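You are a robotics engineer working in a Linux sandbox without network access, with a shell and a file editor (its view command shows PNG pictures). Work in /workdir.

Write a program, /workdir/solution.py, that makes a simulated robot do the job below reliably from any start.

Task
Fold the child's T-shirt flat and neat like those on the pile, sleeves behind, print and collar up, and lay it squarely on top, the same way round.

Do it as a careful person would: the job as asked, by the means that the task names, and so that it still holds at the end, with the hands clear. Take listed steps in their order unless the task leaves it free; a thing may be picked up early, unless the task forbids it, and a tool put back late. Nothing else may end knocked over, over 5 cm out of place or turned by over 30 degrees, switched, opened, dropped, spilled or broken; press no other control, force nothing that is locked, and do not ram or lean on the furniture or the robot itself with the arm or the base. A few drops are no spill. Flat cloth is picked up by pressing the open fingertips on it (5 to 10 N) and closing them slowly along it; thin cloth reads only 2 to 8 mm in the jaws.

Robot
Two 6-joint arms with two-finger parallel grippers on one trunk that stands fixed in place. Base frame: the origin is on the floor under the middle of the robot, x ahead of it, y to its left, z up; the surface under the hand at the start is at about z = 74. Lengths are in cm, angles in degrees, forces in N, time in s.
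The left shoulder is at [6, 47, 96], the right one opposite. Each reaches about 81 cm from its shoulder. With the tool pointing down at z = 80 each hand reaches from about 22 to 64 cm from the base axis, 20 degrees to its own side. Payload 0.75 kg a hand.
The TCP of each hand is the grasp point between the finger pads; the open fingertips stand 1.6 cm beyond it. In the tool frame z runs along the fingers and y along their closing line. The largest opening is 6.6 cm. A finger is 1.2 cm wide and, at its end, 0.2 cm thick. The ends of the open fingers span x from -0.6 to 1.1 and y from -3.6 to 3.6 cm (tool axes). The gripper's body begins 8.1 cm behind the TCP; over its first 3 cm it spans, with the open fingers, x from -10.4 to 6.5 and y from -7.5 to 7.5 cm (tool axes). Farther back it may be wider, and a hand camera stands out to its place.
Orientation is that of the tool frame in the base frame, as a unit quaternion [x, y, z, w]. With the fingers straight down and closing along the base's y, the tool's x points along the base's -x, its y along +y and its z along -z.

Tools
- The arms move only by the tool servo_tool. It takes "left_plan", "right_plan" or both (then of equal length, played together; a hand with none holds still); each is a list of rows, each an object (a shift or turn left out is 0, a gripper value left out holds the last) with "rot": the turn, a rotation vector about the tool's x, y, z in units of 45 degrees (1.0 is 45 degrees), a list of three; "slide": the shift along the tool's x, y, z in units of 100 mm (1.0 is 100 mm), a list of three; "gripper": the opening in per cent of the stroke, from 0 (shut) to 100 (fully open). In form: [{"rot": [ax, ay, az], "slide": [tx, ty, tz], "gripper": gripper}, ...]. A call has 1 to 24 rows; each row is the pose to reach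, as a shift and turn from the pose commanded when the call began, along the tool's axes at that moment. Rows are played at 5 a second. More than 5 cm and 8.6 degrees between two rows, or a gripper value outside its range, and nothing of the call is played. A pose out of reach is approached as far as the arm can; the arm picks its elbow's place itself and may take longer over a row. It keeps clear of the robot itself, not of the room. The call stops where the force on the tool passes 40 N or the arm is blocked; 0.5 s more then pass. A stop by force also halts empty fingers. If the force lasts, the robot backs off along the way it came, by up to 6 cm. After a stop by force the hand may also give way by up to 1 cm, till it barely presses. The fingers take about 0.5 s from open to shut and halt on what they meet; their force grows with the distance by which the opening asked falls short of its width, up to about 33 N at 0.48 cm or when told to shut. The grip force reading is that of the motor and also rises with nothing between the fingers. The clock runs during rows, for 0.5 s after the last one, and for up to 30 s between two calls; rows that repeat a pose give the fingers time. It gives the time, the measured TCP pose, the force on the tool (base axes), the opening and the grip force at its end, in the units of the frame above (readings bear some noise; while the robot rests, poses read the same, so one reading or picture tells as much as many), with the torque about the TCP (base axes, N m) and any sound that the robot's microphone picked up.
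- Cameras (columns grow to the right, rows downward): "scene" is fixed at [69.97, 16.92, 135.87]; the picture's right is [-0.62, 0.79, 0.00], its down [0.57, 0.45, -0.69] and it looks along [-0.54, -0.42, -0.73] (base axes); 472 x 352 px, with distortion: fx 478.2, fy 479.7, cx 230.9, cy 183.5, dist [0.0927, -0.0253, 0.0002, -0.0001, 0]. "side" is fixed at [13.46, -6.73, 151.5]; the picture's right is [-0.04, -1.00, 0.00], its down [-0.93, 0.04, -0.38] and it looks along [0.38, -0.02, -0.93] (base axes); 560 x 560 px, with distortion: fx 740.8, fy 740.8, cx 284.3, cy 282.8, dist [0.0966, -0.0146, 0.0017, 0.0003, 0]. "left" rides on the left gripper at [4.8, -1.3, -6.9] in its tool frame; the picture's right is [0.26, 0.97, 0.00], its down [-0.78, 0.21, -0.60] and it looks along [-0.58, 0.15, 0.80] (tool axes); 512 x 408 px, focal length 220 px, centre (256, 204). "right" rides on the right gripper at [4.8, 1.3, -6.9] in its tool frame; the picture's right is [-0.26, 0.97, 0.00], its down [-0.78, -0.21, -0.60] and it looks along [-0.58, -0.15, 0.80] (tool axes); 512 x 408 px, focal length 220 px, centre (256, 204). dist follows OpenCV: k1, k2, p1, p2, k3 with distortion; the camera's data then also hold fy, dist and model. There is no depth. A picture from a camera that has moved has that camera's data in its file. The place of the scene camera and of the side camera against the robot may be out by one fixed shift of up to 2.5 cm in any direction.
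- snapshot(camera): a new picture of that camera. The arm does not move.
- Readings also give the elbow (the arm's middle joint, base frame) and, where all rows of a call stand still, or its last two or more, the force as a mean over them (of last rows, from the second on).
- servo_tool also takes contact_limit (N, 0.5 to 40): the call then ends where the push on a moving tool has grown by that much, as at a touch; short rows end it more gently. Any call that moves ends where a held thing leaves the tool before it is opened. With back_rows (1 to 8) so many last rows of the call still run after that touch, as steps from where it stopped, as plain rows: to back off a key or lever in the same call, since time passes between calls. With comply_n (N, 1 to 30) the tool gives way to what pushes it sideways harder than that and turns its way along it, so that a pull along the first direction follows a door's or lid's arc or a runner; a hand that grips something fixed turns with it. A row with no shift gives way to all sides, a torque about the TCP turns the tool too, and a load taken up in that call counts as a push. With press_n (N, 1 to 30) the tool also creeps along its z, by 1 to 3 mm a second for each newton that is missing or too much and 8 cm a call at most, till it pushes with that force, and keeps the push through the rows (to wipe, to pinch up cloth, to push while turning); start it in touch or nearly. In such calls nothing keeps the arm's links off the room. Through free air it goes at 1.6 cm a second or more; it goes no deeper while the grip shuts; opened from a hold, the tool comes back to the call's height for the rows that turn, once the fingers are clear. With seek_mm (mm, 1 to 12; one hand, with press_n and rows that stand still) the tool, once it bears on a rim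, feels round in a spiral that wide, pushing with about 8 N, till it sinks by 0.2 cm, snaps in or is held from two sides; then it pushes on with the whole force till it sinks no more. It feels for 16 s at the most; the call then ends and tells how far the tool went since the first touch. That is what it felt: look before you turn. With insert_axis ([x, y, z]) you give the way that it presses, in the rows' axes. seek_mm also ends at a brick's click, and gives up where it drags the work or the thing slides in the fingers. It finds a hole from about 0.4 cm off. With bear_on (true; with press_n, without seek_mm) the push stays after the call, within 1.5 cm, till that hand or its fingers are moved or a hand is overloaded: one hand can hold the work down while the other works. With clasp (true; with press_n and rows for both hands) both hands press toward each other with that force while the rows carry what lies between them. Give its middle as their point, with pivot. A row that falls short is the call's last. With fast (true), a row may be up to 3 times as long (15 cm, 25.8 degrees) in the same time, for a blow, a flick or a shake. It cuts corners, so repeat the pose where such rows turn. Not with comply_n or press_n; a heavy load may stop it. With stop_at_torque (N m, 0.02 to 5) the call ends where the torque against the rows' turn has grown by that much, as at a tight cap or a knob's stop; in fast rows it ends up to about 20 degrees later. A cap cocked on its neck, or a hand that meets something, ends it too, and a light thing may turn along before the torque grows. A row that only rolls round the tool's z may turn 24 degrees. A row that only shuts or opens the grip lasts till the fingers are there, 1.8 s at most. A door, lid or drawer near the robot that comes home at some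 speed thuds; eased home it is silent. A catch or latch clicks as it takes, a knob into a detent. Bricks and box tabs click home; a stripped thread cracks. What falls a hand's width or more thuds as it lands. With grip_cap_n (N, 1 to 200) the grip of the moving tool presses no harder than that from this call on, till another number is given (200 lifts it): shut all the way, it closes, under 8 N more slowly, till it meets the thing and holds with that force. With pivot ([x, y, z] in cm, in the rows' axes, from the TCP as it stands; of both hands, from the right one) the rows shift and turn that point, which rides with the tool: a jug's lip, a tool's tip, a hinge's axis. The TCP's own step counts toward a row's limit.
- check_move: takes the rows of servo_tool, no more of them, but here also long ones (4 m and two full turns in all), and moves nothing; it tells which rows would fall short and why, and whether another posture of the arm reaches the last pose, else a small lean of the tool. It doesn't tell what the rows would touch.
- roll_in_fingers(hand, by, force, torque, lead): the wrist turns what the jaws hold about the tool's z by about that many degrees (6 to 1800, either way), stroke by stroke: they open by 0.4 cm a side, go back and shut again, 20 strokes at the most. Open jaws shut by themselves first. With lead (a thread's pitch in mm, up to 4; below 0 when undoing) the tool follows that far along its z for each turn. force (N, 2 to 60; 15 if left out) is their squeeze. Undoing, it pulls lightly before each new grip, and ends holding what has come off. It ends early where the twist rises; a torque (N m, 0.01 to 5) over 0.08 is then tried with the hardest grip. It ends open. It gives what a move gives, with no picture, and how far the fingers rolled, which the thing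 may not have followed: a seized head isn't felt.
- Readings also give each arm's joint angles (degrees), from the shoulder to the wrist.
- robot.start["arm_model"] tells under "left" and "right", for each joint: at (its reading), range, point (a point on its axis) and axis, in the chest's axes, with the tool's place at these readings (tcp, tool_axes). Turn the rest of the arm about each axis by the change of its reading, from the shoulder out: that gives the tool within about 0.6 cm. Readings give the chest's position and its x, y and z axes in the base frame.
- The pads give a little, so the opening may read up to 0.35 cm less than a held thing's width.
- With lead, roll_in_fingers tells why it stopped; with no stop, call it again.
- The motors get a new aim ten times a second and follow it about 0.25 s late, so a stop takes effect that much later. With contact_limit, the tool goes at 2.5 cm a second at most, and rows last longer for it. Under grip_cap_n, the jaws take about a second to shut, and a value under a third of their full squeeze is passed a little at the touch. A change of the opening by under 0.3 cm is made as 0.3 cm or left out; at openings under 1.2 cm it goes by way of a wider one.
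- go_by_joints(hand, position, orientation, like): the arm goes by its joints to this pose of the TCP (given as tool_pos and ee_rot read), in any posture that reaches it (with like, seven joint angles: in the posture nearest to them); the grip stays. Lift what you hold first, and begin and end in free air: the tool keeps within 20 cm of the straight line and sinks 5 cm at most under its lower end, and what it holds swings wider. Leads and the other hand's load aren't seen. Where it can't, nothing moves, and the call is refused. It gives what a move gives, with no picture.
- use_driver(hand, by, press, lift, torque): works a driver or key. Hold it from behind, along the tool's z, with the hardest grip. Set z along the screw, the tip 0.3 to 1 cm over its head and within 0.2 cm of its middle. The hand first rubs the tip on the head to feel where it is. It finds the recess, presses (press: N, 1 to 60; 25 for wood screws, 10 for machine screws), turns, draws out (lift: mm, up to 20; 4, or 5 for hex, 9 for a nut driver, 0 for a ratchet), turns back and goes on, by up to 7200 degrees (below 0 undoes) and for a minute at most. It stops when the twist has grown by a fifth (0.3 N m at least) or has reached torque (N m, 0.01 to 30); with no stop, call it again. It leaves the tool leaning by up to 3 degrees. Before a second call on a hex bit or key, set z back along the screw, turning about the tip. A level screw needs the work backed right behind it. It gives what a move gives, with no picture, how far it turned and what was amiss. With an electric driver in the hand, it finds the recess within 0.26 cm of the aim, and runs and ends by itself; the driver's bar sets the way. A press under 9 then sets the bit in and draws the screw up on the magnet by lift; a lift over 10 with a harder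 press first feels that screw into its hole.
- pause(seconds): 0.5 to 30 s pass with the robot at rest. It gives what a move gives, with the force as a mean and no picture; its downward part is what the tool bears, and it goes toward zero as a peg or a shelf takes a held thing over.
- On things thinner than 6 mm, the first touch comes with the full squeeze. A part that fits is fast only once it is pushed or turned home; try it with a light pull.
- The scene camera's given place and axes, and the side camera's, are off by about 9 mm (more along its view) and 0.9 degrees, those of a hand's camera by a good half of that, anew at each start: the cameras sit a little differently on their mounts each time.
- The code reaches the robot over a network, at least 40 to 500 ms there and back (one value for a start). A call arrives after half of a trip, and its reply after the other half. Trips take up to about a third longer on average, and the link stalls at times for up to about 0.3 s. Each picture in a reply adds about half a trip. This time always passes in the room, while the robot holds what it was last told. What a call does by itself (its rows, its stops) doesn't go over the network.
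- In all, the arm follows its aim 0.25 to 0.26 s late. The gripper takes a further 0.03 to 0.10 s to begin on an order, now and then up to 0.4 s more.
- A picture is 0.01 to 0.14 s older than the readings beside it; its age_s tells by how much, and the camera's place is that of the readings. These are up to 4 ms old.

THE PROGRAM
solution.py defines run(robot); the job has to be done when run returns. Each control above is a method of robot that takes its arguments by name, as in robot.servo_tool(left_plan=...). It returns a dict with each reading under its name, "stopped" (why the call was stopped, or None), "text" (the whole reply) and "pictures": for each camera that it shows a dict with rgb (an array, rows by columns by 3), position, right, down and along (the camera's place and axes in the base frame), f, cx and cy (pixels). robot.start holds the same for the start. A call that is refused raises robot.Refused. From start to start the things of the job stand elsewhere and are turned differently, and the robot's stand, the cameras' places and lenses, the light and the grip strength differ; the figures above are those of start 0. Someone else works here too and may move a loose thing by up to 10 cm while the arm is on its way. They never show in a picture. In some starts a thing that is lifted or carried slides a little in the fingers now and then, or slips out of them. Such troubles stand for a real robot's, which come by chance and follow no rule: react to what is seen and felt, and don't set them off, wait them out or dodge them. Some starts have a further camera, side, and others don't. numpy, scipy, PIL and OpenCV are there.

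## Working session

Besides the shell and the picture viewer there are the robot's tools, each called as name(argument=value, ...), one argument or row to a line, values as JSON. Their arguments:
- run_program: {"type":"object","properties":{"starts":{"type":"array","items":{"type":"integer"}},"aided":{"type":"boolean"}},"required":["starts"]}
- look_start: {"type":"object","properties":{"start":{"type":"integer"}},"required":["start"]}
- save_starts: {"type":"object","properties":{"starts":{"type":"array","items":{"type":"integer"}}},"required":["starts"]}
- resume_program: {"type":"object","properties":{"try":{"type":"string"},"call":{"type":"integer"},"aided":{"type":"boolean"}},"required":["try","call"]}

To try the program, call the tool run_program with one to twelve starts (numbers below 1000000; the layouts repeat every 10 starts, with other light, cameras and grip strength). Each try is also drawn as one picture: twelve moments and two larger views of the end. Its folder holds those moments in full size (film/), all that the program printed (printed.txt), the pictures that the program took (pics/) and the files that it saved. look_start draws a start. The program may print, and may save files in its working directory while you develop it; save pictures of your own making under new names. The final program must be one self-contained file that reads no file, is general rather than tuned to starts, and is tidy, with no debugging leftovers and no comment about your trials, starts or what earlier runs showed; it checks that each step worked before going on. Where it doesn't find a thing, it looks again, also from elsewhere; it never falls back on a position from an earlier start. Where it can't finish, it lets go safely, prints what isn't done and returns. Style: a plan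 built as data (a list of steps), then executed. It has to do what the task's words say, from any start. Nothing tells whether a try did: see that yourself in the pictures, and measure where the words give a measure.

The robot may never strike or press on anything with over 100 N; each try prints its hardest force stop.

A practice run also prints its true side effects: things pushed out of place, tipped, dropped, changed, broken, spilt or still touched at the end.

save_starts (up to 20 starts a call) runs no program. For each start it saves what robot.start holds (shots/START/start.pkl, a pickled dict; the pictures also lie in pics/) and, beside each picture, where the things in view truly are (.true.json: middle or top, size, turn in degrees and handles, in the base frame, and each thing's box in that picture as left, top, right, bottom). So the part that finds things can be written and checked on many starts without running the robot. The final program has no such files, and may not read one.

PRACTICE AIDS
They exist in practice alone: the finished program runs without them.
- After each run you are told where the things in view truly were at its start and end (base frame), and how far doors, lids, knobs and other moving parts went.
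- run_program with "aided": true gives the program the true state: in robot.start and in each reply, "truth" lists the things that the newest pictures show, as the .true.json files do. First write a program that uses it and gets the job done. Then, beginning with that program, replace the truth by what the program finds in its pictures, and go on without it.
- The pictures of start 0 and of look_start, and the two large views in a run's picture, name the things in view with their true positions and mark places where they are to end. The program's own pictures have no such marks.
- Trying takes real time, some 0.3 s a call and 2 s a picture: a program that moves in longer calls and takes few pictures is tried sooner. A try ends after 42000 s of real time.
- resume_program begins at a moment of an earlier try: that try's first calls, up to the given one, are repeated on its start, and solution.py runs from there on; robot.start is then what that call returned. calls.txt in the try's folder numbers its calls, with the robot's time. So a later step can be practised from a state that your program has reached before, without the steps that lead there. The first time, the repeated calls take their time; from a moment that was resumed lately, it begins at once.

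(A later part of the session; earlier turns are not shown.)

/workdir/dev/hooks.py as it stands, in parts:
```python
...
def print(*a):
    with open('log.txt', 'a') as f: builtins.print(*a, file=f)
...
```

View /tmp/a.png

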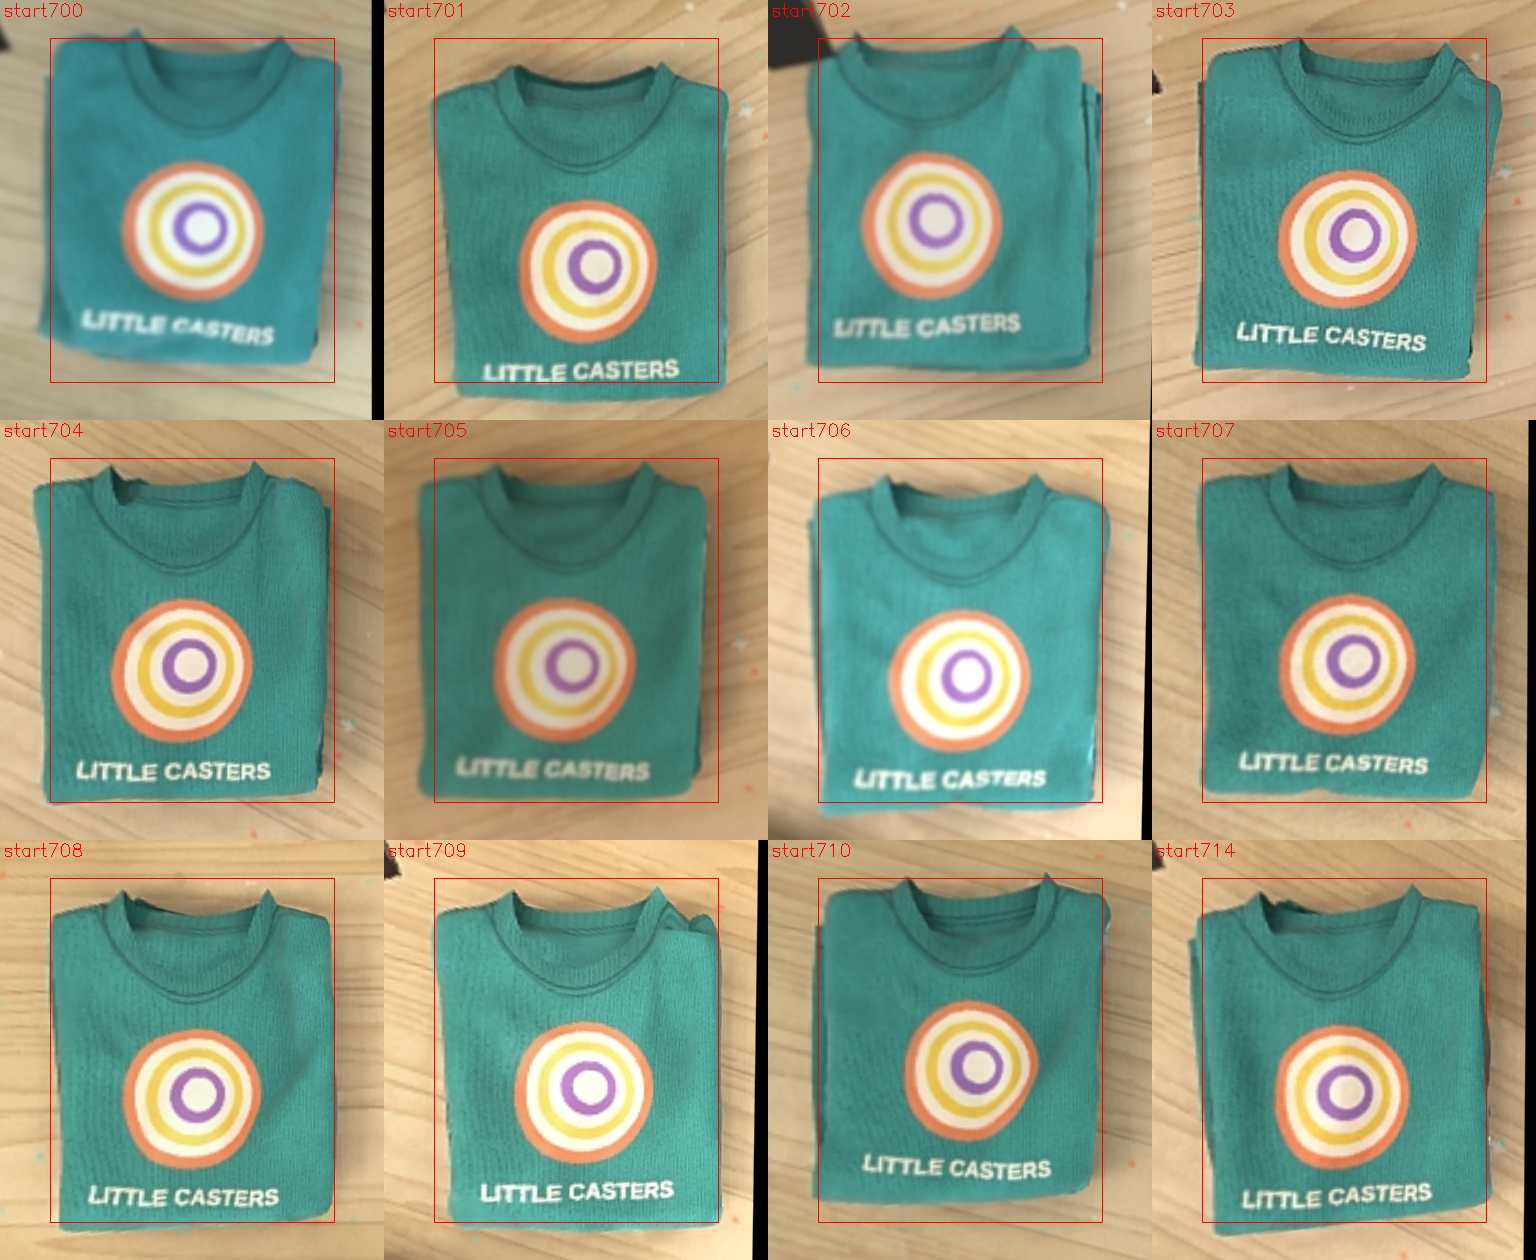

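```bash
cd /workdir; cmp solution.py runs/031_start714/solution.py && echo "identical to the tested program"; python3 -c "import ast; ast.parse(open('solution.py').read()); print('parses')"; grep -nE "open\(|pickle|truth|imwrite|\.save|TODO|debug|start [0-9]|trial" solution.py; grep -nE "^(import|from) |print\(" solution.py; wc -l solution.py
```

```text
identical to the tested program
parses
7:from collections import namedtuple
9:import cv2
10:import numpy as np
11:from scipy import ndimage
12:from scipy.optimize import least_squares
13:from scipy.spatial.transform import Rotation
1055:                print(f"Trying again to {step.name}: {setback}.")
1059:        print(f"Giving up: {reason}.")
1069:        print(f"The hands could not be taken clear: {reason}.")
1070:    print("Not done: " + "; ".join(step.name for step in left) + "." if left else "The shirt lies folded on the pile.")
1070 solution.py
```

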